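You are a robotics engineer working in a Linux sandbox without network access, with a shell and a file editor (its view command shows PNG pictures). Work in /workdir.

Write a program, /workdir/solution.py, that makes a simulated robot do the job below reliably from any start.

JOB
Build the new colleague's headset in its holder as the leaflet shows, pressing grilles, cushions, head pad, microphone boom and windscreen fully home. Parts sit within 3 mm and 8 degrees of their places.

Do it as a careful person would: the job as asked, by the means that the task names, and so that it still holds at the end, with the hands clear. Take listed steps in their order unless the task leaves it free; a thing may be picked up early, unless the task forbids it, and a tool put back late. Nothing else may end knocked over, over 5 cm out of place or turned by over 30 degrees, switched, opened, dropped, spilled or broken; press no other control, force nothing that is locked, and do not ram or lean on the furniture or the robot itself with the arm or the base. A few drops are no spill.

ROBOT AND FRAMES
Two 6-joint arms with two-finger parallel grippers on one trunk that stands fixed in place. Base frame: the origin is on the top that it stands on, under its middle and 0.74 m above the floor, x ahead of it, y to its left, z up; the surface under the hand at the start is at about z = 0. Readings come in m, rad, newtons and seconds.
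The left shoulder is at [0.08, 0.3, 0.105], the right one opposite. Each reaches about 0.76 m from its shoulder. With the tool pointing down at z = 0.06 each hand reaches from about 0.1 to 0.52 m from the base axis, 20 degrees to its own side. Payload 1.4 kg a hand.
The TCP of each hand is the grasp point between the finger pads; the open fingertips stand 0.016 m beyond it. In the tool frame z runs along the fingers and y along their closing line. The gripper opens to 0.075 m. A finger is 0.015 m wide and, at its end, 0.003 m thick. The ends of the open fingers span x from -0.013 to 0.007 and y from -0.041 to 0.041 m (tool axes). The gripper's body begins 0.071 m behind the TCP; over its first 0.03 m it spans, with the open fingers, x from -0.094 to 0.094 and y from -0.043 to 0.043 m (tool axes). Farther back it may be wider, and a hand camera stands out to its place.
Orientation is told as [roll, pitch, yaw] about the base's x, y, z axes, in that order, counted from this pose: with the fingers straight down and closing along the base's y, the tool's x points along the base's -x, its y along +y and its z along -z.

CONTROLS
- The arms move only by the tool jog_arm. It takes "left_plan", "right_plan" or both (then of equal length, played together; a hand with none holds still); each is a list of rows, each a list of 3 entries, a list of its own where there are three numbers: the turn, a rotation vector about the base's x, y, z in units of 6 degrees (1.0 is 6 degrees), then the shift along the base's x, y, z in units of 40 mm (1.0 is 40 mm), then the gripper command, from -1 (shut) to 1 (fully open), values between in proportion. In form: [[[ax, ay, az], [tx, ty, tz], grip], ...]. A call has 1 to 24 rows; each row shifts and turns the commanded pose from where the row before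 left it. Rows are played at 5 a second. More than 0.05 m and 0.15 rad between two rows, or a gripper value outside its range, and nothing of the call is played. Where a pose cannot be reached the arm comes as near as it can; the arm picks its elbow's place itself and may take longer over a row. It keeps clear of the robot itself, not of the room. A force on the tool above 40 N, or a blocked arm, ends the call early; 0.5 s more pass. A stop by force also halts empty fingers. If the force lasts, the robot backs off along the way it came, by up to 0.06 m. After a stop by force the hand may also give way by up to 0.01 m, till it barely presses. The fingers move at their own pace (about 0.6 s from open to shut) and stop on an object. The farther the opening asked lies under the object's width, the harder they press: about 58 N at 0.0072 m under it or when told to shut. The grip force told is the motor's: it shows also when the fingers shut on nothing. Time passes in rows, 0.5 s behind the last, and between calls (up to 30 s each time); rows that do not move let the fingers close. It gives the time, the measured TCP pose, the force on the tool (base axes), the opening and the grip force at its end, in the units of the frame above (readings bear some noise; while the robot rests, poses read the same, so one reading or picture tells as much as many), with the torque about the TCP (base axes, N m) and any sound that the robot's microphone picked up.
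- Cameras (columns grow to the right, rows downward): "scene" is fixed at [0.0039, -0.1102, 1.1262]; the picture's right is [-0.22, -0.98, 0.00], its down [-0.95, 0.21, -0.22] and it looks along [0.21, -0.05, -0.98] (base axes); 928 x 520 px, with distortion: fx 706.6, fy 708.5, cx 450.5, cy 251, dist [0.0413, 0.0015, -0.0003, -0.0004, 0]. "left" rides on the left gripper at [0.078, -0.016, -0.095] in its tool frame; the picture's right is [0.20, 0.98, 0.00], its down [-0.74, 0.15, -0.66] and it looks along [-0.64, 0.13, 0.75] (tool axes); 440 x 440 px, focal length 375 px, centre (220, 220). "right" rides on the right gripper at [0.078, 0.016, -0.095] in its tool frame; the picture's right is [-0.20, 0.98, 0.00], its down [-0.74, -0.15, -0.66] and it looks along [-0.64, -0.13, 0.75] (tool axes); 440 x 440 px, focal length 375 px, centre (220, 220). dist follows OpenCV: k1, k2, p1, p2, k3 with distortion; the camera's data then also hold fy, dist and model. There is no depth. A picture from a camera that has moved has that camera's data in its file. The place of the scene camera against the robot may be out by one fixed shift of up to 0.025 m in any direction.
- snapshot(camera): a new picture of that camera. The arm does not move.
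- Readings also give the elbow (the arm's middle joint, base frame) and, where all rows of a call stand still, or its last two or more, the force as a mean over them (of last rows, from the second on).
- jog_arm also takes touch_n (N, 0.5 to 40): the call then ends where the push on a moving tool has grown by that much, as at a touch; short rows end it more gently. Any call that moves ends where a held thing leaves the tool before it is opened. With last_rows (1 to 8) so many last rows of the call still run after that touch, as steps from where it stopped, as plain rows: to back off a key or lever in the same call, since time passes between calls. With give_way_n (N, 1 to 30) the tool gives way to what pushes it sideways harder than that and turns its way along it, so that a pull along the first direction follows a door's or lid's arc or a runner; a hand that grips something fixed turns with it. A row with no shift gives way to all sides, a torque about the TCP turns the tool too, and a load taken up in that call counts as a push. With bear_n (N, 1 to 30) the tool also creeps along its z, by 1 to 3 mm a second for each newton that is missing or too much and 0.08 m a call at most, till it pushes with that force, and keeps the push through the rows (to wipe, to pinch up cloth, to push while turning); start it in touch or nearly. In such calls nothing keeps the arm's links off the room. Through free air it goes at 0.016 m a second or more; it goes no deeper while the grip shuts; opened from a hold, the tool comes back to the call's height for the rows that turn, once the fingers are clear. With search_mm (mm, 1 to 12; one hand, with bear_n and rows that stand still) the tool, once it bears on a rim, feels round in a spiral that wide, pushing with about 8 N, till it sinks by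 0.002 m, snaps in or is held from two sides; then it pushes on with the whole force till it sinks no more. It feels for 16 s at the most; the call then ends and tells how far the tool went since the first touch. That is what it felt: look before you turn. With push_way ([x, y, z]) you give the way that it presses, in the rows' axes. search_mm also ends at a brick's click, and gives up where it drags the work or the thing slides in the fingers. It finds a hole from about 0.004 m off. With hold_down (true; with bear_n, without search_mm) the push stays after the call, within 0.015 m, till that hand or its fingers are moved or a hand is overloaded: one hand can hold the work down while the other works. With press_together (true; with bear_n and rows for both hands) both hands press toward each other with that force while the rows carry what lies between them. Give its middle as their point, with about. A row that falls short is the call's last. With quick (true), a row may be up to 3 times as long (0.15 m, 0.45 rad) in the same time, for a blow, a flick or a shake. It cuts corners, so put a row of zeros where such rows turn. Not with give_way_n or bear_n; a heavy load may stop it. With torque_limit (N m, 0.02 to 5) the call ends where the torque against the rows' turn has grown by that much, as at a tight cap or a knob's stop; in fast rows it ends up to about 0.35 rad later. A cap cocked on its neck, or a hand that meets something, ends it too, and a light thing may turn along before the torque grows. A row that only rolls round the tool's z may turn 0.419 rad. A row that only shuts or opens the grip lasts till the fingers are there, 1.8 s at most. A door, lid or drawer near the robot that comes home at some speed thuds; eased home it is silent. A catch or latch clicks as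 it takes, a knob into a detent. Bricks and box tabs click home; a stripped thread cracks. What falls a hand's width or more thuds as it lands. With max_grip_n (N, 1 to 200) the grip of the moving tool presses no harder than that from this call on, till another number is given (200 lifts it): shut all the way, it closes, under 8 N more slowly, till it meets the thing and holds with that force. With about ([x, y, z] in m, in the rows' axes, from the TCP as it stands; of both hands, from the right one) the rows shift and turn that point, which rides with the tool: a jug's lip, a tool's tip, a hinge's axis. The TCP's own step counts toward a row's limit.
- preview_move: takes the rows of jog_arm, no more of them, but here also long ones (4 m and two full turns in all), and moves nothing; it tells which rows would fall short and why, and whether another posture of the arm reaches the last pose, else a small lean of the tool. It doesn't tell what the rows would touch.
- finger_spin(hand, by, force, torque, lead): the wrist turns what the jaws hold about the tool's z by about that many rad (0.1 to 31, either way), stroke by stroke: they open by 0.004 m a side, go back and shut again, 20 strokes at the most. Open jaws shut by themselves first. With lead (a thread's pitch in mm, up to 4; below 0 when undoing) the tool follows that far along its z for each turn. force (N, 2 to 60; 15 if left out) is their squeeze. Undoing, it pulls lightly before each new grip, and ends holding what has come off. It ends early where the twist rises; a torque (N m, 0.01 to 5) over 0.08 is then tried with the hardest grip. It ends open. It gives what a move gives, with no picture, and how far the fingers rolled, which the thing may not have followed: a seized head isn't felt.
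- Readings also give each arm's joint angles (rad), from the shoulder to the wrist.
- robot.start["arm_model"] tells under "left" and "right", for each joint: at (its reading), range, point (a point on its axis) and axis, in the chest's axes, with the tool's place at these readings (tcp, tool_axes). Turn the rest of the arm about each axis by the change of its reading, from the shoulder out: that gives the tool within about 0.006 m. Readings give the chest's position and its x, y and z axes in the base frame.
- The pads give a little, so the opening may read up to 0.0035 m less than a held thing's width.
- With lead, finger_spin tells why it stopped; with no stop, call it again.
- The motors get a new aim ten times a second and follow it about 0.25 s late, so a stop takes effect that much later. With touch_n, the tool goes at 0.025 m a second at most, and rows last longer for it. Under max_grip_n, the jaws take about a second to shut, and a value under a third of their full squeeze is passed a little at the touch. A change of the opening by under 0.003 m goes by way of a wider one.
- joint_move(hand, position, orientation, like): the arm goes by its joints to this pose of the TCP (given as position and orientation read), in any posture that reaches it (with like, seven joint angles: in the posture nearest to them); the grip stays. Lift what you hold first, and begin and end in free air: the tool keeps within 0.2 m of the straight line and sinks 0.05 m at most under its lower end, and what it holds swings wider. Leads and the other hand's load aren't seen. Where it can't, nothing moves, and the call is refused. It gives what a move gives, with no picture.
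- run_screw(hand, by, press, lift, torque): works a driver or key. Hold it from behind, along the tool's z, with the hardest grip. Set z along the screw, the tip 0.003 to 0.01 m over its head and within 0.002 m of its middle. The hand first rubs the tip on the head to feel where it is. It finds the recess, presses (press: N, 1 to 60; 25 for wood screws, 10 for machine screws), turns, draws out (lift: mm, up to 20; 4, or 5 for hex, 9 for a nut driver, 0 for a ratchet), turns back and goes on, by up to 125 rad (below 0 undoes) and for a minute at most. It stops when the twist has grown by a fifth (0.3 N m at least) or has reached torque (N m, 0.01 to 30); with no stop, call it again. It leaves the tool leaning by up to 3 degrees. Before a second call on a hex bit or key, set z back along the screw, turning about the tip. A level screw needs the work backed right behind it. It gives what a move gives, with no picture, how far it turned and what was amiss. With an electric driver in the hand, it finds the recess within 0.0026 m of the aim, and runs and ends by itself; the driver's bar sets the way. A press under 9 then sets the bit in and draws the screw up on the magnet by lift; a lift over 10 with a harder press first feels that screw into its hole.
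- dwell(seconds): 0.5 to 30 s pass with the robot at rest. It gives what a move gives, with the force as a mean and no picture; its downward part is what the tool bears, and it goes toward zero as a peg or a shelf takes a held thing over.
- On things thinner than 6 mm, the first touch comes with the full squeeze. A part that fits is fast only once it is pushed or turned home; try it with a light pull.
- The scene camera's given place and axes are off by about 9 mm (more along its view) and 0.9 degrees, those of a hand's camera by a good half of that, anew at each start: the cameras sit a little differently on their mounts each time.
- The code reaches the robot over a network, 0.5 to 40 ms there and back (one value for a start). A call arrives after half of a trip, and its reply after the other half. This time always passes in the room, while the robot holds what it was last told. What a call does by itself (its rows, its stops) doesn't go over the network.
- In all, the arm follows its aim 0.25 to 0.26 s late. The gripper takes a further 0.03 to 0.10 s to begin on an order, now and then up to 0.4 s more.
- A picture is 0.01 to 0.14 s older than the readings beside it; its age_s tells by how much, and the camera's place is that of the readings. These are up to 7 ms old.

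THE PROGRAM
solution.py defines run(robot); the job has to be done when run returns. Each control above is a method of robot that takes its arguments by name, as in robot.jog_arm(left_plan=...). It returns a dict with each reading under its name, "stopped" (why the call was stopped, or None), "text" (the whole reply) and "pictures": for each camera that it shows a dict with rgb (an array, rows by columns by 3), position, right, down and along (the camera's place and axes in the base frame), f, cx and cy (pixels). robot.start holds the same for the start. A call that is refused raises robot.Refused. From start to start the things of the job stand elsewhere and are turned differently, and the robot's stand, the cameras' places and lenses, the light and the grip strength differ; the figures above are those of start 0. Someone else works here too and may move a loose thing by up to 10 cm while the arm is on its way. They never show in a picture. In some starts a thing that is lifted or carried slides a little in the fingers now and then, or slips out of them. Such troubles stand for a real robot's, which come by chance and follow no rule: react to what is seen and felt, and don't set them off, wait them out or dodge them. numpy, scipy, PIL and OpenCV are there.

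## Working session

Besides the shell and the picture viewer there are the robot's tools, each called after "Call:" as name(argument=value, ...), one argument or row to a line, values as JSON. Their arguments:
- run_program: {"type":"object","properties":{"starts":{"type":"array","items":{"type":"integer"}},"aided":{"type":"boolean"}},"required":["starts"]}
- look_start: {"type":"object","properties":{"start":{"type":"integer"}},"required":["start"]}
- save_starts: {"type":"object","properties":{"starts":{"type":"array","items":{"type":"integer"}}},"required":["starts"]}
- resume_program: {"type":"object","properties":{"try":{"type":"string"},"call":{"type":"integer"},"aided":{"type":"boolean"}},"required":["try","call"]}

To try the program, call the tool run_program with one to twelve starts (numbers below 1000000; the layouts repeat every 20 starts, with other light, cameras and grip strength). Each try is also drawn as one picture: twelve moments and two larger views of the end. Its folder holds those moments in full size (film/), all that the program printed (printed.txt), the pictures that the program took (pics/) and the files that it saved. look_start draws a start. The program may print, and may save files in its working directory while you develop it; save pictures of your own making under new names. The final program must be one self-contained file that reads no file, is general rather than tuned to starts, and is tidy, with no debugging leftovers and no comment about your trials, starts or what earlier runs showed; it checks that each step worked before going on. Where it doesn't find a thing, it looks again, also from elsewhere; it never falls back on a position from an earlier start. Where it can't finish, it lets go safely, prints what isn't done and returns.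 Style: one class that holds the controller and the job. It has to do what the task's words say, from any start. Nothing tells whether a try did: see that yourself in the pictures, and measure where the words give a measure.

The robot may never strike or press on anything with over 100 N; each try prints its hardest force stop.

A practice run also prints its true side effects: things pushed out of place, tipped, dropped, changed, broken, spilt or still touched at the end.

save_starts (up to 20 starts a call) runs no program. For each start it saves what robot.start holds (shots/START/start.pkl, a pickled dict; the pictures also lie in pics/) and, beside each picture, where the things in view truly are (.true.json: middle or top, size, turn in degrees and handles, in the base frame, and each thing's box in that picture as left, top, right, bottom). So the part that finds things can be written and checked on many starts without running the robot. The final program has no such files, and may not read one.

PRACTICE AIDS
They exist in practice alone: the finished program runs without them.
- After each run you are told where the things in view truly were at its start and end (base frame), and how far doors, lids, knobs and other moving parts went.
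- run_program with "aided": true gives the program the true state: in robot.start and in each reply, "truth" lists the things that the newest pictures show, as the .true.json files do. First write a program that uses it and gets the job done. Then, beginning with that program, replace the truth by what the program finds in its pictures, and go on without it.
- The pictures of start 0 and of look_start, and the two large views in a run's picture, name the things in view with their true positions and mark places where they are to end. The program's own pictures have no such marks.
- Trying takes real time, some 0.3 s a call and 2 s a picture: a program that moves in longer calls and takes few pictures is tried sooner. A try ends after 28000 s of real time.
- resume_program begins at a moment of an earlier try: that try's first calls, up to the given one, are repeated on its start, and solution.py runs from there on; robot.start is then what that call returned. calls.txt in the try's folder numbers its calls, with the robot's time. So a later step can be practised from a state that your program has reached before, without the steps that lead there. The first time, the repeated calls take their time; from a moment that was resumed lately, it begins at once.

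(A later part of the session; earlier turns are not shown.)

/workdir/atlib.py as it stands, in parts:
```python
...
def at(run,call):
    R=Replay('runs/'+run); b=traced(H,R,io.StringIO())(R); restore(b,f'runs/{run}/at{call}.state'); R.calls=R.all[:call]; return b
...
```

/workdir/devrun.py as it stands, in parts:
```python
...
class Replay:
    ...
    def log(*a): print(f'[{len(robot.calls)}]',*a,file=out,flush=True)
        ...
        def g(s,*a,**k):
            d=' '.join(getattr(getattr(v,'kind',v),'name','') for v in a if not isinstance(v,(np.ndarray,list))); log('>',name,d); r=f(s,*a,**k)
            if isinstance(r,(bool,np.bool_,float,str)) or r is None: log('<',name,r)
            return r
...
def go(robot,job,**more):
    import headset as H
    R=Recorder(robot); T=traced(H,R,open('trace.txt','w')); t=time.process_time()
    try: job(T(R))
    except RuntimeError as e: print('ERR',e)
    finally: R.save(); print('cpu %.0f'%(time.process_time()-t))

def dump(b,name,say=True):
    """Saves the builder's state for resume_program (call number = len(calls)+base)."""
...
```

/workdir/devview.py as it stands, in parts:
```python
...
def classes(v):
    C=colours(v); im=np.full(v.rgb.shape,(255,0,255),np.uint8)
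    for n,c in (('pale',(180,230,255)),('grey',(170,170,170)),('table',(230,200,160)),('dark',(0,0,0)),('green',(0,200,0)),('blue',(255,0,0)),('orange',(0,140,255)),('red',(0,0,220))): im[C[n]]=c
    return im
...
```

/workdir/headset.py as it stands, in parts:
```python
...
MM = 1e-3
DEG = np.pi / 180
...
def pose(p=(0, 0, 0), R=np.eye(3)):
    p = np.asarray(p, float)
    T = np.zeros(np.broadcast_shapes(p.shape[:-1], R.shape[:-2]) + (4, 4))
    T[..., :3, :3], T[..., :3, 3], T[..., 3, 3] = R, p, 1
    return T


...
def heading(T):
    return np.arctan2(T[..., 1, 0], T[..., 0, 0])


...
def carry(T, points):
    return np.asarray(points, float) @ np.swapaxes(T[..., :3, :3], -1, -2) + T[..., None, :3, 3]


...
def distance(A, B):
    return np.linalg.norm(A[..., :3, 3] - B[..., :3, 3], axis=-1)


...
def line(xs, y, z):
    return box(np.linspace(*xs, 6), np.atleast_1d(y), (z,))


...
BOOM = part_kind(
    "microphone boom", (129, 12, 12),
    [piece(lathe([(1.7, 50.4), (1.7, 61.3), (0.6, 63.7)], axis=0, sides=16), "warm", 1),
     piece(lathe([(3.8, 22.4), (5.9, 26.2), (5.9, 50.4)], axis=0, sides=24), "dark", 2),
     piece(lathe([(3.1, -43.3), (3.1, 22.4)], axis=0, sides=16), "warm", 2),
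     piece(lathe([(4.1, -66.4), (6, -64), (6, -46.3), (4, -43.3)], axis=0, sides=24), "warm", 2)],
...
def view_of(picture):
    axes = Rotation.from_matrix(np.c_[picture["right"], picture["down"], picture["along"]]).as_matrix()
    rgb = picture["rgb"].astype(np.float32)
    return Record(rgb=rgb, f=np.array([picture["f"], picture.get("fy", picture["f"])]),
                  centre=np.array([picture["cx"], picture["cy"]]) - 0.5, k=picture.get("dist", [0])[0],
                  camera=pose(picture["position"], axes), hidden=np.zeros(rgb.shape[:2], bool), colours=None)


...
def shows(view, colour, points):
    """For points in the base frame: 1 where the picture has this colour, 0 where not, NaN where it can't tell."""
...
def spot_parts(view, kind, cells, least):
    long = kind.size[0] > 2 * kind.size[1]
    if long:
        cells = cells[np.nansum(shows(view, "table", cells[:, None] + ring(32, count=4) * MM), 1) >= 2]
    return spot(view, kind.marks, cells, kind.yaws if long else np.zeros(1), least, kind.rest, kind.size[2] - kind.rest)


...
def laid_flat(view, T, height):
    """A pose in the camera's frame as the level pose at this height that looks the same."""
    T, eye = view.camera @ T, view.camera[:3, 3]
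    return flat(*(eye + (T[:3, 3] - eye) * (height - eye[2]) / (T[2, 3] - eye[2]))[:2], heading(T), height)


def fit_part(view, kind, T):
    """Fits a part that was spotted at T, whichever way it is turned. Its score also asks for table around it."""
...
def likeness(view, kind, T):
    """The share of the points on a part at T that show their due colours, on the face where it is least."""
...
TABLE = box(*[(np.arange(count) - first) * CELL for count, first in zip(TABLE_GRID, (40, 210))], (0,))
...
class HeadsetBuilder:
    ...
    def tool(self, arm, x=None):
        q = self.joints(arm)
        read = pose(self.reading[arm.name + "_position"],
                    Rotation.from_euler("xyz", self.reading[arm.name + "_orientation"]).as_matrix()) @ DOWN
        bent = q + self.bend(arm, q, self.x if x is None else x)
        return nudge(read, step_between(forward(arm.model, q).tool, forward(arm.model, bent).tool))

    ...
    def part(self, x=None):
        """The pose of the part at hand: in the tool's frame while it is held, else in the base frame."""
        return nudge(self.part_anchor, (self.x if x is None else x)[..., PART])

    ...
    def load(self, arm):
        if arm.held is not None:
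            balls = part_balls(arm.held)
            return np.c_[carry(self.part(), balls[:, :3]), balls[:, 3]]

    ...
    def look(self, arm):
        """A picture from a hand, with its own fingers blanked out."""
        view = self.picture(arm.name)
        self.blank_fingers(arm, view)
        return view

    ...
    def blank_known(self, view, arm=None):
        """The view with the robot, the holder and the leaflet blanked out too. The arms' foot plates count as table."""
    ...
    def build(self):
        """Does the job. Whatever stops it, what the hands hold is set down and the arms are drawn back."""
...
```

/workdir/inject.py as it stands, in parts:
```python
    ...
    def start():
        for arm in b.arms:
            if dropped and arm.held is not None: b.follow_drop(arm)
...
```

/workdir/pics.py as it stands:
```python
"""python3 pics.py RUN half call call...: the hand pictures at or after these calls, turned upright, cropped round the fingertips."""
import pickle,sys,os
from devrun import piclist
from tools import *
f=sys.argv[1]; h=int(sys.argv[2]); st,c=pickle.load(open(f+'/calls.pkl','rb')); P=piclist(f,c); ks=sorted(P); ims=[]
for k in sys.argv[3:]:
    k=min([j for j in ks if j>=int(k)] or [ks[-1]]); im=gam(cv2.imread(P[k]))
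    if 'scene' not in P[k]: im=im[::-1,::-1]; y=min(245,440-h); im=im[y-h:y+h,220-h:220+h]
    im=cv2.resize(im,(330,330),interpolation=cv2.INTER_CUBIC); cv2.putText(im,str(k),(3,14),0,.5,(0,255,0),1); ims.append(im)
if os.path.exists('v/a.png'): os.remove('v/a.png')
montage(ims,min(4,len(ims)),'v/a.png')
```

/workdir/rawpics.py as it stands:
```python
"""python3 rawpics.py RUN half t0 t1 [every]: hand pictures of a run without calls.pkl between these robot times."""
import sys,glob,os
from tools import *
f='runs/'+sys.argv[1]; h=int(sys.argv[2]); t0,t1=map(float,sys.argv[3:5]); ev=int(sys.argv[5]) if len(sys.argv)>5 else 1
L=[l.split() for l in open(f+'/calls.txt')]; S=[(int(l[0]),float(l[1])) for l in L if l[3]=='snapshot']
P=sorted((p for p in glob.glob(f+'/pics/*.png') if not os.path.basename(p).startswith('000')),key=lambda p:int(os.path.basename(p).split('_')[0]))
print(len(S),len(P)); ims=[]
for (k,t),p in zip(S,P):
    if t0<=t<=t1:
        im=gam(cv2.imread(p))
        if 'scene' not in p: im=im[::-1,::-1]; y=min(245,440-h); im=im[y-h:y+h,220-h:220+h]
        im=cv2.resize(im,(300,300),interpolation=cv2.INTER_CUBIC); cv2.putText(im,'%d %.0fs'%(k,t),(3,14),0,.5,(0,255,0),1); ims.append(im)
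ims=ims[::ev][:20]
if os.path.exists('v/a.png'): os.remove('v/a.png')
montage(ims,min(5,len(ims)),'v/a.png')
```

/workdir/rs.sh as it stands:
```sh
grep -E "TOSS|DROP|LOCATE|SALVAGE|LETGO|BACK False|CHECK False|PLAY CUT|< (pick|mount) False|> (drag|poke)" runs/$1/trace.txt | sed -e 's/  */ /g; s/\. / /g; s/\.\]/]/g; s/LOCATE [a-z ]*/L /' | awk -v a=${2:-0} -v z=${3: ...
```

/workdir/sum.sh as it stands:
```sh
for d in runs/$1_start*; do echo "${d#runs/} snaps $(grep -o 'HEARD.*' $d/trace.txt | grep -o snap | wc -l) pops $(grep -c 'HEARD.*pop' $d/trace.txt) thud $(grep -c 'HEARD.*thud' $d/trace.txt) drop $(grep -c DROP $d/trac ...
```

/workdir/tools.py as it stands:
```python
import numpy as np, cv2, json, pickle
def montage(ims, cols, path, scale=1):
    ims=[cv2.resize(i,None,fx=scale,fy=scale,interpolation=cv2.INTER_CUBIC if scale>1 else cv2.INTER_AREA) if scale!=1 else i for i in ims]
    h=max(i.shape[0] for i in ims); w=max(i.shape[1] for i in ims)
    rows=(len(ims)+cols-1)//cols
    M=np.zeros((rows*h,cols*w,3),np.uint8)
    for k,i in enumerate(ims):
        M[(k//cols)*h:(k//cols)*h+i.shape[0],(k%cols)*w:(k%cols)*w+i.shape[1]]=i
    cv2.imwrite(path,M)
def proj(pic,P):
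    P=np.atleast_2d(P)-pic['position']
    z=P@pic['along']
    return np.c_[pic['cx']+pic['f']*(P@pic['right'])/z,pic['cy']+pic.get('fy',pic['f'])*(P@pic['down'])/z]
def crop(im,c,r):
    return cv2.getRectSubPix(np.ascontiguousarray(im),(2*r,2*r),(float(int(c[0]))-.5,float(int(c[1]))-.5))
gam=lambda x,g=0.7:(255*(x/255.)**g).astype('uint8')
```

View /workdir/v/a.png

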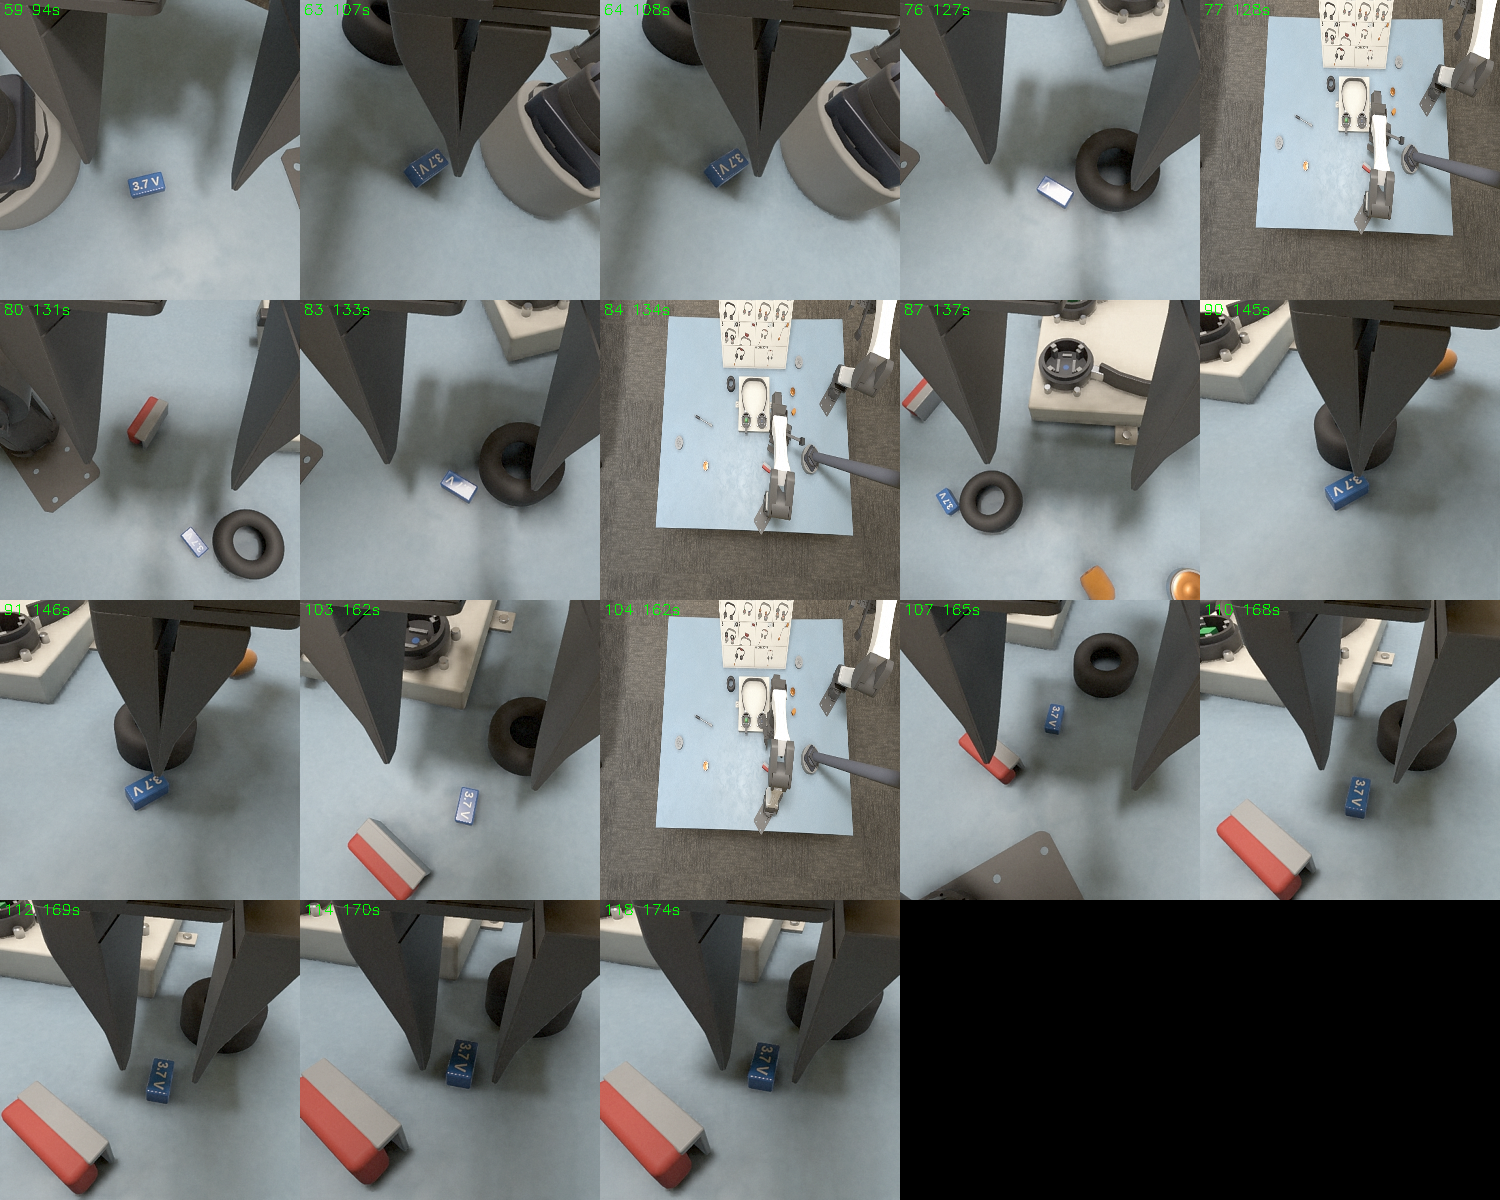

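```bash
cd /workdir; cat > solution.py <<'E'
import sys; sys.path.insert(0,'/workdir')
from devrun import *
def job(b):
    find=b.find; n=[0]
    def f(kind):
        if kind.name=='speaker' and len(b.mounted)==3:
            n[0]+=1; dump(b,'f%d'%len(b.robot.calls),False)
        return find(kind)
    glance=b.glance; g=[0]
    def gl(point,span):
        if len(b.mounted)==3:
            g[0]+=1
            if g[0]>8: raise RuntimeError('enough')
        b.log('GLANCE',point); return glance(point,span)
    type(b).find2=None
    import headset as H
    T=type(b); F,G=T.find,T.glance
    def f(s,kind):
        if kind.name=='speaker' and len(s.mounted)==3: dump(s,'f%d'%len(s.robot.calls),False)
        return F(s,kind)
    def gl(s,point,span):
        if len(s.mounted)==3:
            g[0]+=1
            if g[0]>8: raise RuntimeError('enough')
        s.log('GLANCE',point); return G(s,point,span)
    T.find,T.glance=f,gl
    b.build()
def run(robot): go(robot,job)
E
```

```text
(no output)
```

Call:
run_program(
  starts=[109,110,106],
)

```text
start 109: the program ran to its end; ended at 806 s after 617 calls; force stops 0; side effects: none; picture: runs/054_start109/film.png
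truly, at the start (base frame, m): radio board middle [0.394, 0.318, 0.006], turned -1.0 degrees; headset battery middle [0.036, 0.097, 0.006], turned 94.0 degrees; speaker middle [0.44, 0.486, 0.006], turned -149.0 degrees; speaker middle [0.246, -0.111, 0.006], turned 146.0 degrees; speaker grille middle [0.622, 0.554, 0.005], turned -89.0 degrees; ear cushion middle [0.552, 0.162, 0.013], turned 119.0 degrees; speaker grille middle [0.298, -0.226, 0.005], turned 33.0 degrees; ear cushion middle [0.144, 0.059, 0.013], turned 180.0 degrees; head pad middle [0.167, 0.213, 0.012], turned -159.0 degrees; microphone boom middle [0.578, 0.388, 0.006], turned -63.0 degrees; foam windscreen middle [0.188, -0.06, 0.011], turned -6.0 degrees; leaflet middle [0.558, -0.063, 0.133], turned -135.0 degrees; headset frame middle [0.378, 0.117, 0.041], turned -135.0 degrees
truly, at the end (base frame, m): speaker grille middle [0.303, 0.121, 0.055], turned 154.0 degrees; ear cushion middle [0.303, 0.121, 0.057], turned 53.0 degrees; speaker grille middle [0.376, 0.19, 0.055], turned -6.0 degrees; ear cushion middle [0.376, 0.19, 0.057], turned 147.0 degrees; head pad middle [0.441, 0.049, 0.044], turned -136.0 degrees; microphone boom middle [0.307, 0.261, 0.037], turned -136.0 degrees; foam windscreen middle [0.265, 0.304, 0.038], turned -136.0 degrees; headset frame middle [0.377, 0.116, 0.041], turned -136.0 degrees
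cpu 114

start 110: the program ran to its end; ended at 775 s after 648 calls; force stops 0; side effects: none; picture: runs/054_start110/film.png
truly, at the start (base frame, m): radio board middle [0.242, 0.011, 0.006], turned 138.0 degrees; headset battery middle [0.183, -0.41, 0.006], turned 93.0 degrees; speaker middle [0.385, 0.117, 0.006], turned 131.0 degrees; speaker middle [0.159, -0.266, 0.006], turned 141.0 degrees; speaker grille middle [0.14, 0.214, 0.005], turned -69.0 degrees; ear cushion middle [0.483, 0.177, 0.013], turned 140.0 degrees; speaker grille middle [0.135, -0.161, 0.005], turned -65.0 degrees; ear cushion middle [0.304, -0.382, 0.013], turned -140.0 degrees; head pad middle [0.084, -0.466, 0.012], turned 132.0 degrees; microphone boom middle [0.276, 0.138, 0.006], turned 10.0 degrees; foam windscreen middle [0.302, -0.466, 0.011], turned 32.0 degrees; leaflet middle [0.523, -0.147, 0.133], turned -94.0 degrees; headset frame middle [0.284, -0.15, 0.041], turned -90.0 degrees
truly, at the end (base frame, m): speaker grille middle [0.229, -0.2, 0.055], turned 9.0 degrees; ear cushion middle [0.229, -0.2, 0.057], turned 123.0 degrees; speaker grille middle [0.231, -0.1, 0.055], turned -42.0 degrees; ear cushion middle [0.231, -0.1, 0.057], turned -96.0 degrees; head pad middle [0.377, -0.154, 0.044], turned -92.0 degrees; microphone boom middle [0.134, -0.096, 0.037], turned -93.0 degrees; foam windscreen middle [0.073, -0.093, 0.037], turned -93.0 degrees; headset frame middle [0.284, -0.151, 0.041], turned -92.0 degrees
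cpu 67

start 106: the program ran to its end; ended at 1140 s after 783 calls; force stops 0; side effects: none; picture: runs/054_start106/film.png
truly, at the start (base frame, m): radio board middle [0.13, 0.085, 0.006], turned 103.0 degrees; headset battery middle [0.257, -0.301, 0.006], turned 36.0 degrees; speaker middle [0.105, -0.012, 0.006], turned 19.0 degrees; speaker middle [0.511, -0.257, 0.006], turned -102.0 degrees; speaker grille middle [0.237, -0.207, 0.005], turned 173.0 degrees; ear cushion middle [0.253, -0.007, 0.013], turned 115.0 degrees; speaker grille middle [0.328, -0.429, 0.005], turned 121.0 degrees; ear cushion middle [0.448, -0.31, 0.013], turned -86.0 degrees; head pad middle [0.654, -0.499, 0.012], turned -139.0 degrees; microphone boom middle [0.252, 0.233, 0.006], turned 50.0 degrees; foam windscreen middle [0.65, -0.407, 0.011], turned 43.0 degrees; leaflet middle [0.529, 0.063, 0.133], turned -42.0 degrees; headset frame middle [0.378, -0.117, 0.041], turned -45.0 degrees
truly, at the end (base frame, m): speaker grille middle [0.305, -0.12, 0.055], turned 144.0 degrees; ear cushion middle [0.375, -0.191, 0.057], turned 117.0 degrees; speaker grille middle [0.375, -0.191, 0.055], turned 154.0 degrees; ear cushion middle [0.305, -0.12, 0.057], turned -25.0 degrees; head pad middle [0.445, -0.052, 0.044], turned -46.0 degrees; microphone boom middle [0.235, -0.188, 0.037], turned 135.0 degrees; foam windscreen middle [0.191, -0.231, 0.037], turned -46.0 degrees; headset frame middle [0.379, -0.118, 0.041], turned -46.0 degrees
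cpu 145
```

```bash
cd /workdir; sh sum.sh 054; for s in 109 110 106; do echo == $s; grep -E "GLANCE|> (drag|carry_out|put_down)|< (pick|mount) False|CUT|REFUSED|DROP" runs/054_start$s/trace.txt | sed -e 's/  */ /g; s/> carry_out/C/' | tr '\n' ';' | cut -c1-2500; echo; done
```

```text
054_start106 snaps 7 pops 0 thud 0 drop 0 fails 4 glances 26 refused 0 calls 783
054_start109 snaps 7 pops 0 thud 0 drop 1 fails 1 glances 10 refused 0 calls 617
054_start110 snaps 7 pops 0 thud 0 drop 0 fails 5 glances 7 refused 0 calls 648
== 109
[19] C radio board;[19] GLANCE [0.391 0.323 0. ];[68] C battery;[68] GLANCE [0.03 0.1 0. ];[73] > drag battery;[87] GLANCE [0.12 0.093 0. ];[91] GLANCE [0.172 0.052 0. ];[94] > drag battery;[109] GLANCE [0.203 0.172 0. ];[142] C speaker;[142] GLANCE [ 0.243 -0.107 0. ];[177] C speaker;[177] GLANCE [0.438 0.494 0. ];[216] C grille;[216] GLANCE [ 0.293 -0.22 0. ];[252] > put_down right;[254] DROP grille stopped in row 17 (right hand): the held thing left the tool; the commanded pose is now the measured one w 20.7 [ 0.219 -0.031 0.055] inH [ 0.047 -0.221 0.055] ;[314] C grille;[314] GLANCE [0.617 0.56 0. ];[323] > drag grille;[339] GLANCE [0.46 0.524 0. ];[390] C cushion;[424] C cushion;[462] C head pad;[513] C microphone boom;[517] < pick False;[573] C windscreen;

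== 110
[20] C radio board;[20] GLANCE [0.263 0.012 0. ];[65] C battery;[65] GLANCE [ 0.196 -0.404 0. ];[118] C speaker;[121] < pick False;[140] < pick False;[180] C speaker;[187] PLAY CUT None [('right hand out of reach, approached as far as the arm can', "row 2 (row 2: the arm would meet the robot's body; short by 0.007 m and 0.017 rad)")];[188] < pick False;[221] C grille;[262] C grille;[262] GLANCE [0.164 0.22 0. ];[285] > put_down left;[332] C cushion;[378] C cushion;[378] GLANCE [0.502 0.176 0. ];[402] > put_down left;[459] C head pad;[498] C microphone boom;[498] GLANCE [0.298 0.139 0.006];[508] < pick False;[508] GLANCE [0.28 0.146 0.006];[514] < pick False;[514] GLANCE [0.282 0.146 0.006];[535] > put_down left;[597] C windscreen;

== 106
[20] C radio board;[20] GLANCE [0.12 0.078 0. ];[43] < pick False;[43] GLANCE [0.119 0.084 0. ];[97] C battery;[127] C speaker;[167] C speaker;[204] C grille;[232] C grille;[232] GLANCE [ 0.324 -0.434 0. ];[269] C cushion;[297] C cushion;[329] C head pad;[329] GLANCE [ 0.652 -0.5 0. ];[332] > drag head pad;[349] GLANCE [ 0.506 -0.434 0. ];[368] > put_down right;[423] C microphone boom;[423] GLANCE [0.255 0.218 0.006];[433] < pick False;[433] GLANCE [0.25 0.228 0.006];[439] < pick False;[439] GLANCE [0.253 0.233 0.006];[443] GLANCE [ 0.042 -0.36 0.006];[448] GLANCE [0.212 0.34 0. ];[453] GLANCE [-0.115 0.149 0.006];[459] GLANCE [ 0.036 -0.257 0.006];[464] GLANCE [0.328 0.224 0. ];[467] > drag microphone boom;[478] GLANCE [0.256 0.259 0.006];[481] > drag microphone boom;[494] GLANCE [0.257 0.263 0.006];[500] GLANCE [ 0.028 -0.334 0.006];[504] > drag microphone boom;[518] GLANCE [0.257 0.263 0.006];[524] GLANCE [0.045 0.196 0.006];[529] GLANCE [0.36 0.304 0. ];[533] GLANCE [-0.118 0.156 0.006];[537] GLANCE [ 0.021 -0.329 0.006];[542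] GLANCE [0.188 0.288 0. ];[546] > drag microphone boom;[559] GLANCE [0.268 0.258 0.006];[565] > drag microphone boom;[575] GLANCE [0.284 0.286 0.006];[583] < pick False;[583] GLANCE [0.275 0.27 0.006];[678] C windscreen;[678] > drag windscreen;[698] GLANCE [ 0.487 -0.376 0.011];[721] > put_down right;
```

```bash
cd /workdir; awk '{n=substr($1,2)+0} n>=423&&n<=600' runs/054_start106/trace.txt | sed -e 's/  */ /g' | grep -v "press 0" | cut -c1-130 | head -70; echo; awk '{n=substr($1,2)+0} n>=498&&n<=535' runs/054_start110/trace.txt | sed -e 's/  */ /g' | cut -c1-130; python3 pics.py runs/054_start106 220 427 433 436 439 443 467 471 478 487 494 583 586
```

```text
[423] learn see_holder ok sup 0.62 n 333 surp 0 [ 0.2 0.4 0.4 -1.1 -1.4 2.7]
[423] CHECK True head pad 0.47 [0.3 0. 0. ]
[423] < mount True
[423] < carry_out None
[423] > carry_out microphone boom
[423] GLANCE [0.255 0.218 0.006]
[423] > glance 
[429] < glance None
[429] > pick left microphone boom
[433] < pick False
[433] GLANCE [0.25 0.228 0.006]
[433] > glance 
[436] < glance None
[436] > pick left microphone boom
[439] < pick False
[439] GLANCE [0.253 0.233 0.006]
[439] > glance 
[443] < glance None
[443] GLANCE [ 0.042 -0.36 0.006]
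[443] > glance 
[447] < glance None
[447] > search 
[448] GLANCE [0.212 0.34 0. ]
[448] > glance 
[453] < glance None
[453] < search None
[453] GLANCE [-0.115 0.149 0.006]
[453] > glance 
[459] < glance None
[459] GLANCE [ 0.036 -0.257 0.006]
[459] > glance 
[463] < glance None
[463] > search 
[464] GLANCE [0.328 0.224 0. ]
[464] > glance 
[467] < glance None
[467] < search None
[467] > drag microphone boom
[472] learn see_part ok sup 0.67 n 149 surp 0 [ 0.2 -0. 1.4 -0.1 -0.8 1.7]
[478] < drag None
[478] GLANCE [0.256 0.259 0.006]
[478] > glance 
[481] < glance None
[481] > drag microphone boom
[488] learn see_part ok sup 0.60 n 150 surp 0 [-0.1 0.6 -1.4 0.3 -3.2 -0.8]
[494] < drag None
[494] GLANCE [0.257 0.263 0.006]
[494] > glance 
[500] < glance None
[500] GLANCE [ 0.028 -0.334 0.006]
[500] > glance 
[504] < glance None
[504] > drag microphone boom
[512] learn see_part ok sup 0.60 n 143 surp 0 [ 0. 0.3 -1.7 -1. -1.2 -2.1]
[518] < drag None
[518] GLANCE [0.257 0.263 0.006]
[518] > glance 
[524] < glance None
[524] GLANCE [0.045 0.196 0.006]
[524] > glance 
[528] < glance None
[528] > search 
[529] GLANCE [0.36 0.304 0. ]
[529] > glance 
[533] < glance None
[533] < search None
[533] GLANCE [-0.118 0.156 0.006]
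[533] > glance 
[537] < glance None
[537] GLANCE [ 0.021 -0.329 0.006]

[498] learn see_holder ok sup 0.64 n 325 surp 1 [ 0.1 -0.2 -0.4 -0.3 -1.2 4.3]
[498] CHECK True head pad 0.54 [ 0.1 -0.1 0. ]
[498] < mount True
[498] < carry_out None
[498] > carry_out microphone boom
[498] GLANCE [0.298 0.139 0.006]
[498] > glance 
[504] < glance None
[504] > pick left microphone boom
[508] < pick False
[508] GLANCE [0.28 0.146 0.006]
[508] > glance 
[511] < glance None
[511] > pick left microphone boom
[514] < pick False
[514] GLANCE [0.282 0.146 0.006]
[514] > glance 
[517] < glance None
[517] > pick left microphone boom
[522] learn see_part ok sup 0.62 n 190 surp 0 [-0.2 0.1 0.5 0.7 -1. 0.7]
[524] learn see_part ok sup 0.68 n 201 surp 0 [-0.3 0.1 0.5 1. -0.5 -0.7]
[525] press 2 F [-1.7 -1.2 6. ]
[526] FEEL True shift 1.1 tip now 2.6 F [-1.7, -1.2, 6.0] mount [ 0. -0. -0.]
[528] learn see_part ok sup 0.66 n 197 surp 1 [-0.6 0.7 0.4 -0.6 -1.3 2.9]
[530] learn see_part ok sup 0.66 n 200 surp 3 [-1.2 0.6 0.4 -0.1 -2.4 3.7]
[532] learn see_part ok sup 0.66 n 201 surp 0 [-0.4 0.1 0.2 0.3 -0.7 0.7]
[535] learn see_held ok sup 0.53 n 73 surp 0 [ 0.1 -0.2 -0.1 -1.6 -0.6 0.4]
[535] < pick True
[535] > put_down left
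```

View /workdir/v/a.png

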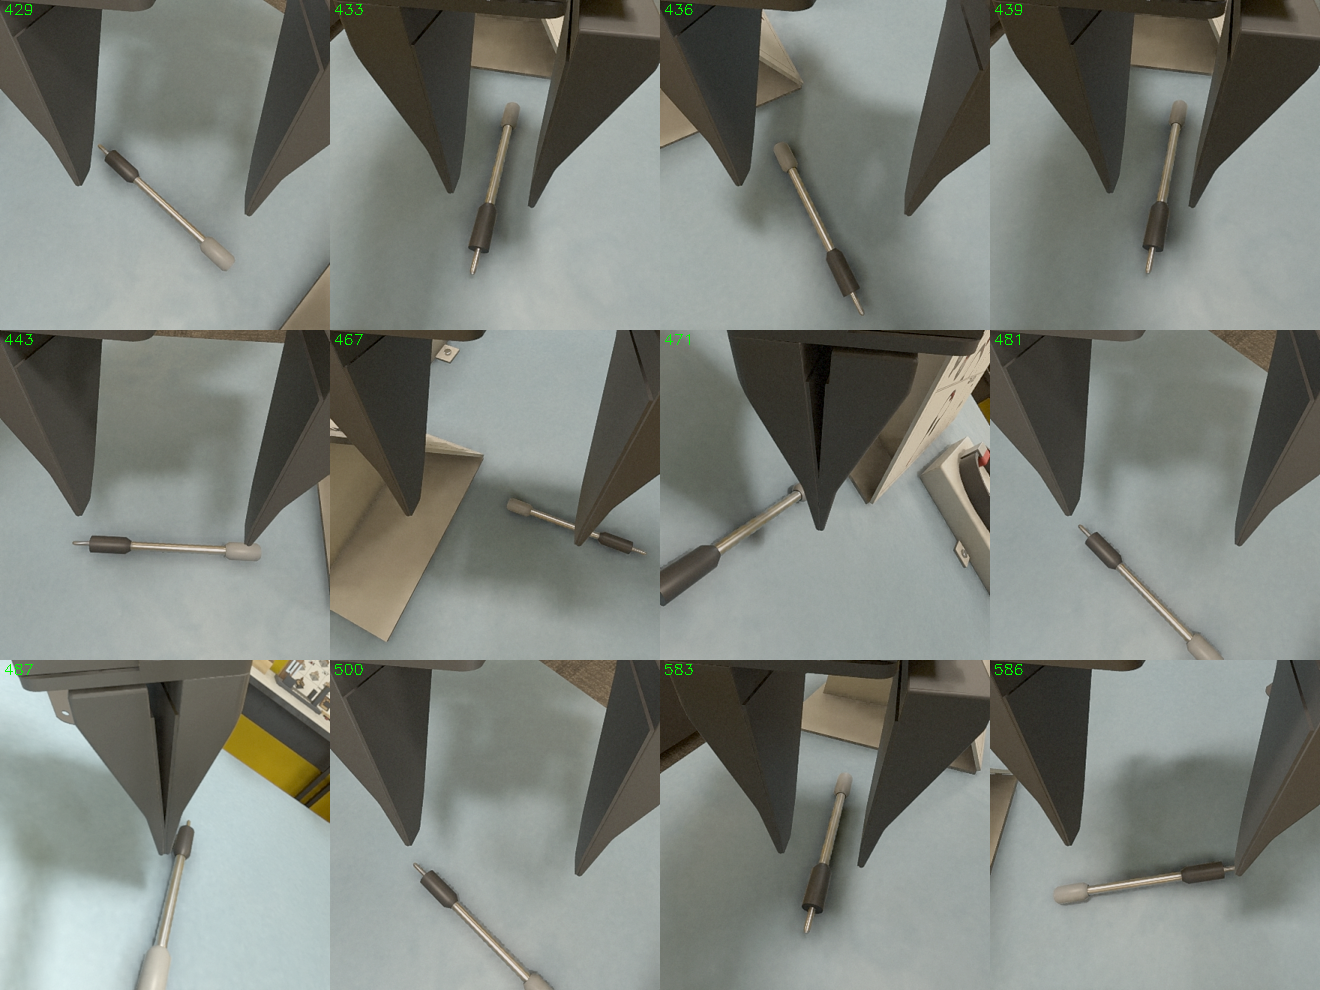

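```bash
cd /workdir; (python3 mkstate.py 054_start106 432 438 442 >/dev/null &  python3 mkstate.py 054_start110 507 513 >/dev/null; wait); sed -n '/^def colours/,/^def outline/p' src/3_pictures.py | head -190
```

```text
def colours(view):
    """Masks of the colours in a picture, judged against the bluish table around each pixel."""
    if view.colours is None:
        r, g, b = np.log(cv2.GaussianBlur(view.rgb, (0, 0), 0.7) + 6).transpose(2, 0, 1)
        mix = np.dstack([r - b, g - (r + b) / 2, (r + g + b) / 3])
        some = mix[::4, ::4][mix[::4, ::4, 2] >= min(3.9, mix[::4, ::4, 2].max())]
        table = np.median(some[some[:, 0] <= np.percentile(some[:, 0], 15)], 0)
        small = cv2.resize(mix - table, None, fx=0.25, fy=0.25, interpolation=cv2.INTER_AREA).astype(np.float32)
        around = np.zeros_like(small)
        for tolerance in (0.12, 0.07, 0.07, 0.07):
            weight = (abs(small - around) < (tolerance, 0.07, 0.7)).all(2).astype(np.float32)
            near, far = ([cv2.GaussianBlur(v, (0, 0), blur) for v in (small * weight[..., None], weight)]
                         for blur in (4, 15))
            around = (near[0] + 0.05 * far[0]) / (near[1] + 0.05 * far[1] + 1e-5)[..., None]
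        warm, green, light = (mix - table - cv2.resize(around, mix.shape[1::-1])).transpose(2, 0, 1)
        masks = {"table": (abs(warm) < 0.11) & (abs(green) < 0.08) & (light > -0.7),
                 "green": green > 0.15, "blue": warm < -0.2, "dark": light < -0.4,
                 "orange": (warm > 0.65) & (green > -0.12 - 0.1 * warm),
                 "red": (warm > 0.5) & (green < -0.12 - 0.1 * warm),
                 "grey": (warm > 0.11) & (warm < 0.55) & (abs(green) < 0.12) & (abs(light + 0.1) < 0.5),
                 "pale": (warm > 0.15) & (warm < 0.75) & (abs(green) < 0.12) & (light > -0.55)}
        masks["thing"], masks["plain"] = ~masks["table"], ~grown(~masks["blue"], 2)
        masks["blue"], masks["by red"] = ~grown(~grown(masks["blue"], 3), 3), masks["thing"] & grown(masks["red"], 60)
        view.colours = {**masks, **{"not " + k: ~v for k, v in masks.items()},
                        **{"near " + k: grown(masks[k], 1) for k in ("dark", "thing")}}
    return view.colours


def shows(view, colour, points):
    """For points in the base frame: 1 where the picture has this colour, 0 where not, NaN where it can't tell."""
    seen = (points - view.camera[:3, 3]) @ view.camera[:3, :3]
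    uv = np.round(pixels(view, seen)).astype(int)
    u, v = np.moveaxis(np.clip(uv, 0, np.array(view.hidden.shape[::-1]) - 1), -1, 0)
    blind = (u != uv[..., 0]) | (v != uv[..., 1]) | (seen[..., 2] < 0.03) | view.hidden[v, u]
    return np.where(blind, np.nan, colours(view)[colour][v, u])


def match(view, marks, places, least, unseen=0.5, top=0.0):
    """How well a picture shows marks at places (rows of x, y, z, yaw); what falls under least gets 0.
    What should lie around a thing is, behind it, looked for over its top."""
    score, live, eye = np.ones(len(places)), np.arange(len(places)), view.camera[:3, 3]
    for colour, points in marks:
        x, y, z, yaw = places[live].T[..., None]
        c, s, (px, py, pz) = np.cos(yaw), np.sin(yaw), points.T * MM
        px, py = c * px - s * py, s * px + c * py
        if top and colour.startswith(("table", "not")):
            pz = np.where(px * (x - eye[0]) + py * (y - eye[1]) > 0, top, pz)
        seen = shows(view, colour, np.stack([x + px, y + py, z + pz], -1))
        share = np.nan_to_num(seen, nan=unseen).mean(1)
        score[live] *= np.nan_to_num(seen, nan=0.85).mean(1) ** 2 if colour == "table" else share
        live = live[score[live] >= least]
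    return score * (score >= least)


def peaks(places, score, radius):
    """The separate best places, each as the mean of the nearly as good ones around it, with its score."""
    places, score, found = places[score > 0], score[score > 0], []
    while len(score):
        best = score.argmax()
        off = places - places[best]
        off[:, 3] = (off[:, 3] + np.pi) % (2 * np.pi) - np.pi
        near = np.hypot(*off[:, :2].T) < radius
        x, y, z, yaw = places[best] + off[near & (score > 0.9 * score[best]) & (abs(off[:, 3]) < 0.4)].mean(0)
        found.append((flat(x, y, yaw, z), score[best]))
        places, score = places[~near], score[~near]
    return found


def spot(view, marks, cells, yaws, least, z=0.0, top=0.0):
    """The poses where a picture shows these marks. The first mark is looked for over the given cells."""
    colour, points = marks[0]
    key = points.mean(0) * MM
    cells = cells[shows(view, "thing" if len(yaws) == 1 else colour, cells + (z + key[2]) * UP + (
        points[0] * MM - key) * (len(yaws) == 1)) == 1]
    places = (cells[:, None] - carry(spun(2, yaws), [key * (1, 1, 0)])[:, 0] + z * UP).reshape(-1, 3)
    places = np.c_[places, np.tile(yaws, len(cells))]
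    return peaks(places, match(view, marks, places, least, top=top), 0.035)


def spot_parts(view, kind, cells, least):
    long = kind.size[0] > 2 * kind.size[1]
    if long:
        cells = cells[np.nansum(shows(view, "table", cells[:, None] + ring(32, count=4) * MM), 1) >= 2]
    return spot(view, kind.marks, cells, kind.yaws if long else np.zeros(1), least, kind.rest, kind.size[2] - kind.rest)


# ---------------------------------------------------------------- fitting outlines

AROUND = np.r_[[(0, 0, 0)], ring(3.5, count=6)] * MM


def outline(view, shape, T):
```

```bash
cd /workdir; grep -n "^def " src/3_pictures.py; sed -n '/^def fit_part/,/^def edge_map/p' src/3_pictures.py | head -80
```

```text
5:def view_of(picture):
13:def pixels(view, points):
19:def grown(mask, by):
23:def paint(view, shape, T):
34:def colours(view):
62:def shows(view, colour, points):
71:def match(view, marks, places, least, unseen=0.5, top=0.0):
88:def peaks(places, score, radius):
102:def spot(view, marks, cells, yaws, least, z=0.0, top=0.0):
113:def spot_parts(view, kind, cells, least):
125:def outline(view, shape, T):
156:def nearest_edges(view, uv, edge, width):
177:def fit(view, shape, guess, prior, start, widths):
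203:def edge_doubt(view, shape, T):
211:def best_fit(view, shape, guess, prior, starts, first_width):
218:def free_fit(view, shape, T, doubt, first_width):
225:def laid_flat(view, T, height):
231:def fit_part(view, kind, T):
252:def sightings(view, kind, T, score, least):
266:def spot_blobs(view, kind, cells):
271:def edge_map(view, known):
282:def coloured_cells(views, kind, cells):
291:def attitudes(kind):
308:def rough_poses(views, kind, cells):
333:def likeness(view, kind, T):
344:def fit_in_views(views, kind, T):
def fit_part(view, kind, T):
    """Fits a part that was spotted at T, whichever way it is turned. Its score also asks for table around it."""
    def tried(start):
        found = free_fit(view, kind.shape, start, spread((0.006, 0.006, 0.004), (0.03, 0.03, 0.3)),
                         0.004 * view.f[0] / distance(view.camera, T))
        body = paint(view, kind.shape, found.pose) > 0
        around = grown(body, 4) & ~grown(body, 2) & ~view.hidden
        table, apart = (colours(view)[colour][around].sum() / (around.sum() + 1)
                        for colour in ("table", "not " + kind.marks[0][0]))
        found.score = found.support * apart * (1 + table) / 2 * (found.count + 8) / (found.count + 20)
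        found.shown = np.isfinite(shows(view, "table", carry(view.camera @ found.pose, part_balls(kind)[:, :3]))).mean()
        found.shown *= (body & ~view.hidden).sum() / (body.sum() + 1)
        return found

    fits = [tried(T @ spun(2, yaw)) for yaw in ([0] if kind.size[0] > 2 * kind.size[1] else kind.yaws)]
    best = max(fits, key=lambda f: f.score)
    if 0.12 < best.support < 0.55:
        fits += map(tried, shifted(laid_flat(view, best.pose, kind.rest), 2 * AROUND))
    return max(fits, key=lambda f: f.score)


def sightings(view, kind, T, score, least):
    """Lists a part that was spotted at T with this score, if its outline or its colours bear that out. It is sure
    if most of it is in view, it shows its main colour and its outline scores over least; else it is a hint."""
    found, (colour, points) = fit_part(view, kind, T), kind.marks[0]
    if found.score * found.shown < 0.2 and score * found.shown < 0.65:
        return []
    T = laid_flat(view, found.pose, kind.rest)
    coloured = np.nansum(shows(view, colour, carry(T, points * MM))) > len(points) / 4
    sure = found.score > least and found.shown > 0.6 and coloured
    return [Record(kind=kind, pose=T, sure=sure, score=found.score if sure else max(found.score, score * found.shown))]


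# ---------------------------------------------------------------- parts that lie anyhow

def spot_blobs(view, kind, cells):
    marks = [(kind.tint, ring(min(0.3 * kind.size[1] / MM, 7), 8)), ("table", ring(kind.size[0] / 2 / MM + 14))]
    return spot(view, marks, cells, [0], 0.4)


def edge_map(view, known):
```

```bash
cd /workdir; sed -n '/^def likeness/,/^def fit_in_views/p' src/3_pictures.py; cat > t1.py <<'E'
from atlib import *
from headset import *
ims=[]
for run,call in (('054_start106',432),('054_start106',438),('054_start106',442),('054_start110',507),('054_start110',513)):
    b=at(run,call); arm=b.arms[0]; kind=BOOM
    parts=[p for p in b.loose if p.kind is kind]; part=min(parts,key=lambda p:distance(p.pose,b.tool(arm))); print(run,call,part.pose[:3,3],heading(part.pose)/DEG,part.sure)
    view=b.look(arm); v=b.blank_known(view,arm)
    table = shows(v, "table", TABLE); seen=~np.isnan(table)
    sp=spot_parts(v,kind,TABLE[seen],0.01); print('  spots',[(T[:2,3],round(s,2)) for T,s in sp[:3]])
    for T,s in sp[:1]+[(part.pose,0)]:
        f=fit_part(v,kind,T); L=laid_flat(view,f.pose,kind.rest); print('  fit sup %.2f score %.2f shown %.2f n %d'%(f.support,f.score,f.shown,f.count),L[:2,3],'%.0f'%(heading(L)/DEG),'like',likeness(view,kind,L),[ (c,np.nanmean(shows(v,c,carry(L,p*MM))).round(2)) for c,p in kind.marks])
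    im=classes(v); im[v.hidden]//=2; ims.append(im)
if os.path.exists('v/a.png'): os.remove('v/a.png')
cv2.imwrite('v/a.png',cv2.resize(np.hstack(ims),None,fx=.7,fy=.7))
E
python3 t1.py
```

```text
def likeness(view, kind, T):
    """The share of the points on a part at T that show their due colours, on the face where it is least."""
    shares = [1.0]
    for colour, points, facing in kind.faces:
        points = carry(T, points * MM)
        toward = view.camera[:3, 3] - points.mean(0)
        if facing is None or T[:3, :3] @ facing @ toward > 0.4 * np.linalg.norm(toward):
            shares.append(np.nan_to_num(shows(view, colour, points), nan=0.8).mean())
    return min(shares)


def fit_in_views(views, kind, T):
054_start106 432 [0.25  0.228 0.006] 137.76881795395852 True
  spots [(array([0.252, 0.23 ]), np.float64(1.0)), (array([0.2  , 0.279]), np.float64(0.16)), (array([0.305, 0.142]), np.float64(0.13))]
  fit sup 0.69 score 0.61 shown 1.00 n 175 [0.249 0.233] 138 like 0.16666666666666666 [('dark', np.float64(0.17)), ('table', np.float64(1.0)), ('near thing', np.float64(1.0)), ('not dark', np.float64(1.0)), ('table', np.float64(1.0))]
  fit sup 0.69 score 0.61 shown 1.00 n 175 [0.249 0.233] 138 like 0.16666666666666666 [('dark', np.float64(0.17)), ('table', np.float64(1.0)), ('near thing', np.float64(1.0)), ('not dark', np.float64(1.0)), ('table', np.float64(1.0))]
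054_start106 438 [0.253 0.233 0.006] 137.61702984341372 True
  spots [(array([0.251, 0.231]), np.float64(0.93)), (array([0.2  , 0.279]), np.float64(0.16)), (array([0.253, 0.267]), np.float64(0.14))]
  fit sup 0.67 score 0.58 shown 1.00 n 175 [0.249 0.234] 138 like 0.16666666666666666 [('dark', np.float64(0.17)), ('table', np.float64(1.0)), ('near thing', np.float64(1.0)), ('not dark', np.float64(1.0)), ('table', np.float64(1.0))]
  fit sup 0.67 score 0.58 shown 1.00 n 175 [0.249 0.234] 138 like 0.16666666666666666 [('dark', np.float64(0.17)), ('table', np.float64(1.0)), ('near thing', np.float64(1.0)), ('not dark', np.float64(1.0)), ('table', np.float64(1.0))]
054_start106 442 [0.253 0.233 0.006] 0.0 False
  spots [(array([0.248, 0.23 ]), np.float64(0.98)), (array([0.221, 0.285]), np.float64(0.22)), (array([0.176, 0.277]), np.float64(0.08))]
  fit sup 0.62 score 0.58 shown 0.96 n 177 [0.248 0.23 ] 138 like 0.16666666666666666 [('dark', np.float64(0.17)), ('table', np.float64(1.0)), ('near thing', np.float64(1.0)), ('not dark', np.float64(1.0)), ('table', np.float64(1.0))]
  fit sup 0.02 score 0.02 shown 1.00 n 189 [0.253 0.231] -6 like 0.0 [('dark', np.float64(0.0)), ('table', np.float64(0.92)), ('near thing', np.float64(0.17)), ('not dark', np.float64(1.0)), ('table', np.float64(1.0))]
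054_start110 507 [0.28  0.146 0.006] 101.27347426268511 True
  spots [(array([0.28 , 0.147]), np.float64(0.98)), (array([ 0.266, -0.015]), np.float64(0.21)), (array([0.272, 0.214]), np.float64(0.16))]
  fit sup 0.59 score 0.50 shown 1.00 n 158 [0.281 0.147] 101 like 0.16666666666666666 [('dark', np.float64(0.17)), ('table', np.float64(1.0)), ('near thing', np.float64(1.0)), ('not dark', np.float64(1.0)), ('table', np.float64(1.0))]
  fit sup 0.60 score 0.50 shown 1.00 n 158 [0.281 0.147] 101 like 0.16666666666666666 [('dark', np.float64(0.17)), ('table', np.float64(1.0)), ('near thing', np.float64(1.0)), ('not dark', np.float64(1.0)), ('table', np.float64(1.0))]
054_start110 513 [0.282 0.146 0.006] 101.17686651175609 True
  spots [(array([0.282, 0.143]), np.float64(0.93)), (array([ 0.181, -0.388]), np.float64(0.48)), (array([ 0.261, -0.021]), np.float64(0.44))]
  fit sup 0.54 score 0.48 shown 1.00 n 141 [0.281 0.149] 102 like 0.16666666666666666 [('dark', np.float64(0.17)), ('table', np.float64(1.0)), ('near thing', np.float64(1.0)), ('not dark', np.float64(1.0)), ('table', np.float64(1.0))]
  fit sup 0.53 score 0.47 shown 1.00 n 142 [0.281 0.149] 102 like 0.16666666666666666 [('dark', np.float64(0.17)), ('table', np.float64(1.0)), ('near thing', np.float64(1.0)), ('not dark', np.float64(1.0)), ('table', np.float64(1.0))]
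```

View /workdir/v/a.png

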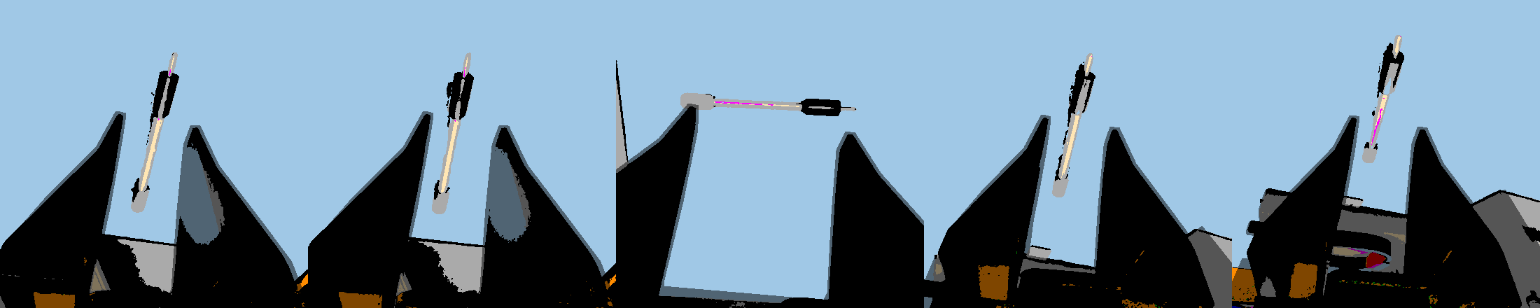

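```bash
cd /workdir; cat > t2.py <<'E'
import pickle,json,glob,numpy as np
from headset import *
import headset as H
for s in range(20):
    st=pickle.load(open(f'shots/{s}/start.pkl','rb')); v=view_of(st['pictures']['scene'])
    tr=json.load(open(glob.glob(f'shots/{s}/pics/*scene*.true.json')[0])); tr=tr if isinstance(tr,list) else tr.get('things',tr)
    t=[x for x in tr if 'boom' in x['name']]
    if not t: continue
    c=np.array(t[0]['centre']); cells=TABLE[np.linalg.norm(TABLE-c,axis=1)<0.1]; out=[]
    for ys in (0,(-3,0,3),(-2.5,2.5)):
        BOOM.marks[0]=("dark", line((29,47),ys,0)); sp=spot_parts(v,BOOM,cells,0.01); out.append(round(sp[0][1],2) if sp else 0)
    print(s,[float(o) for o in out],end='; ')
E
python3 t2.py; echo; sed -n 166,182p runs/053_start110/calls.txt | awk '{printf "%s:%s:%s ", $1,$2,substr($4,1,1)}'; python3 rawpics.py 053_start110 220 120 192 1
```

```text
0 [1.0, 1.0, 1.0]; 1 [1.0, 1.0, 1.0]; 2 [1.0, 1.0, 1.0]; 3 [0.7, 0.69, 0.7]; 4 [0.21, 0.2, 0.19]; 5 [1.0, 1.0, 1.0]; 6 [1.0, 1.0, 1.0]; 7 [0.17, 0.14, 0.14]; 8 [0.67, 0.67, 0.67]; 9 [1.0, 1.0, 1.0]; 10 [1.0, 1.0, 1.0]; 11 [1.0, 1.0, 1.0]; 12 [1.0, 1.0, 1.0]; 13 [1.0, 1.0, 1.0]; 14 [0.83, 0.79, 0.76]; 15 [0.19, 0.15, 0.17]; 16 [1.0, 1.0, 1.0]; 17 [1.0, 1.0, 1.0]; 18 [1.0, 1.0, 1.0]; 19 [1.0, 1.0, 1.0]; 
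166:219.3:s 167:220.7:j 168:220.7:s 169:220.9:p 170:226.2:j 171:231.5:j 172:231.5:p 173:234.4:j 174:234.5:s 175:236.7:p 176:238.6:j 177:238.6:s 178:240.1:s 179:240.9:p 180:243.4:j 181:243.4:s 182:244.3:s 890 890
```

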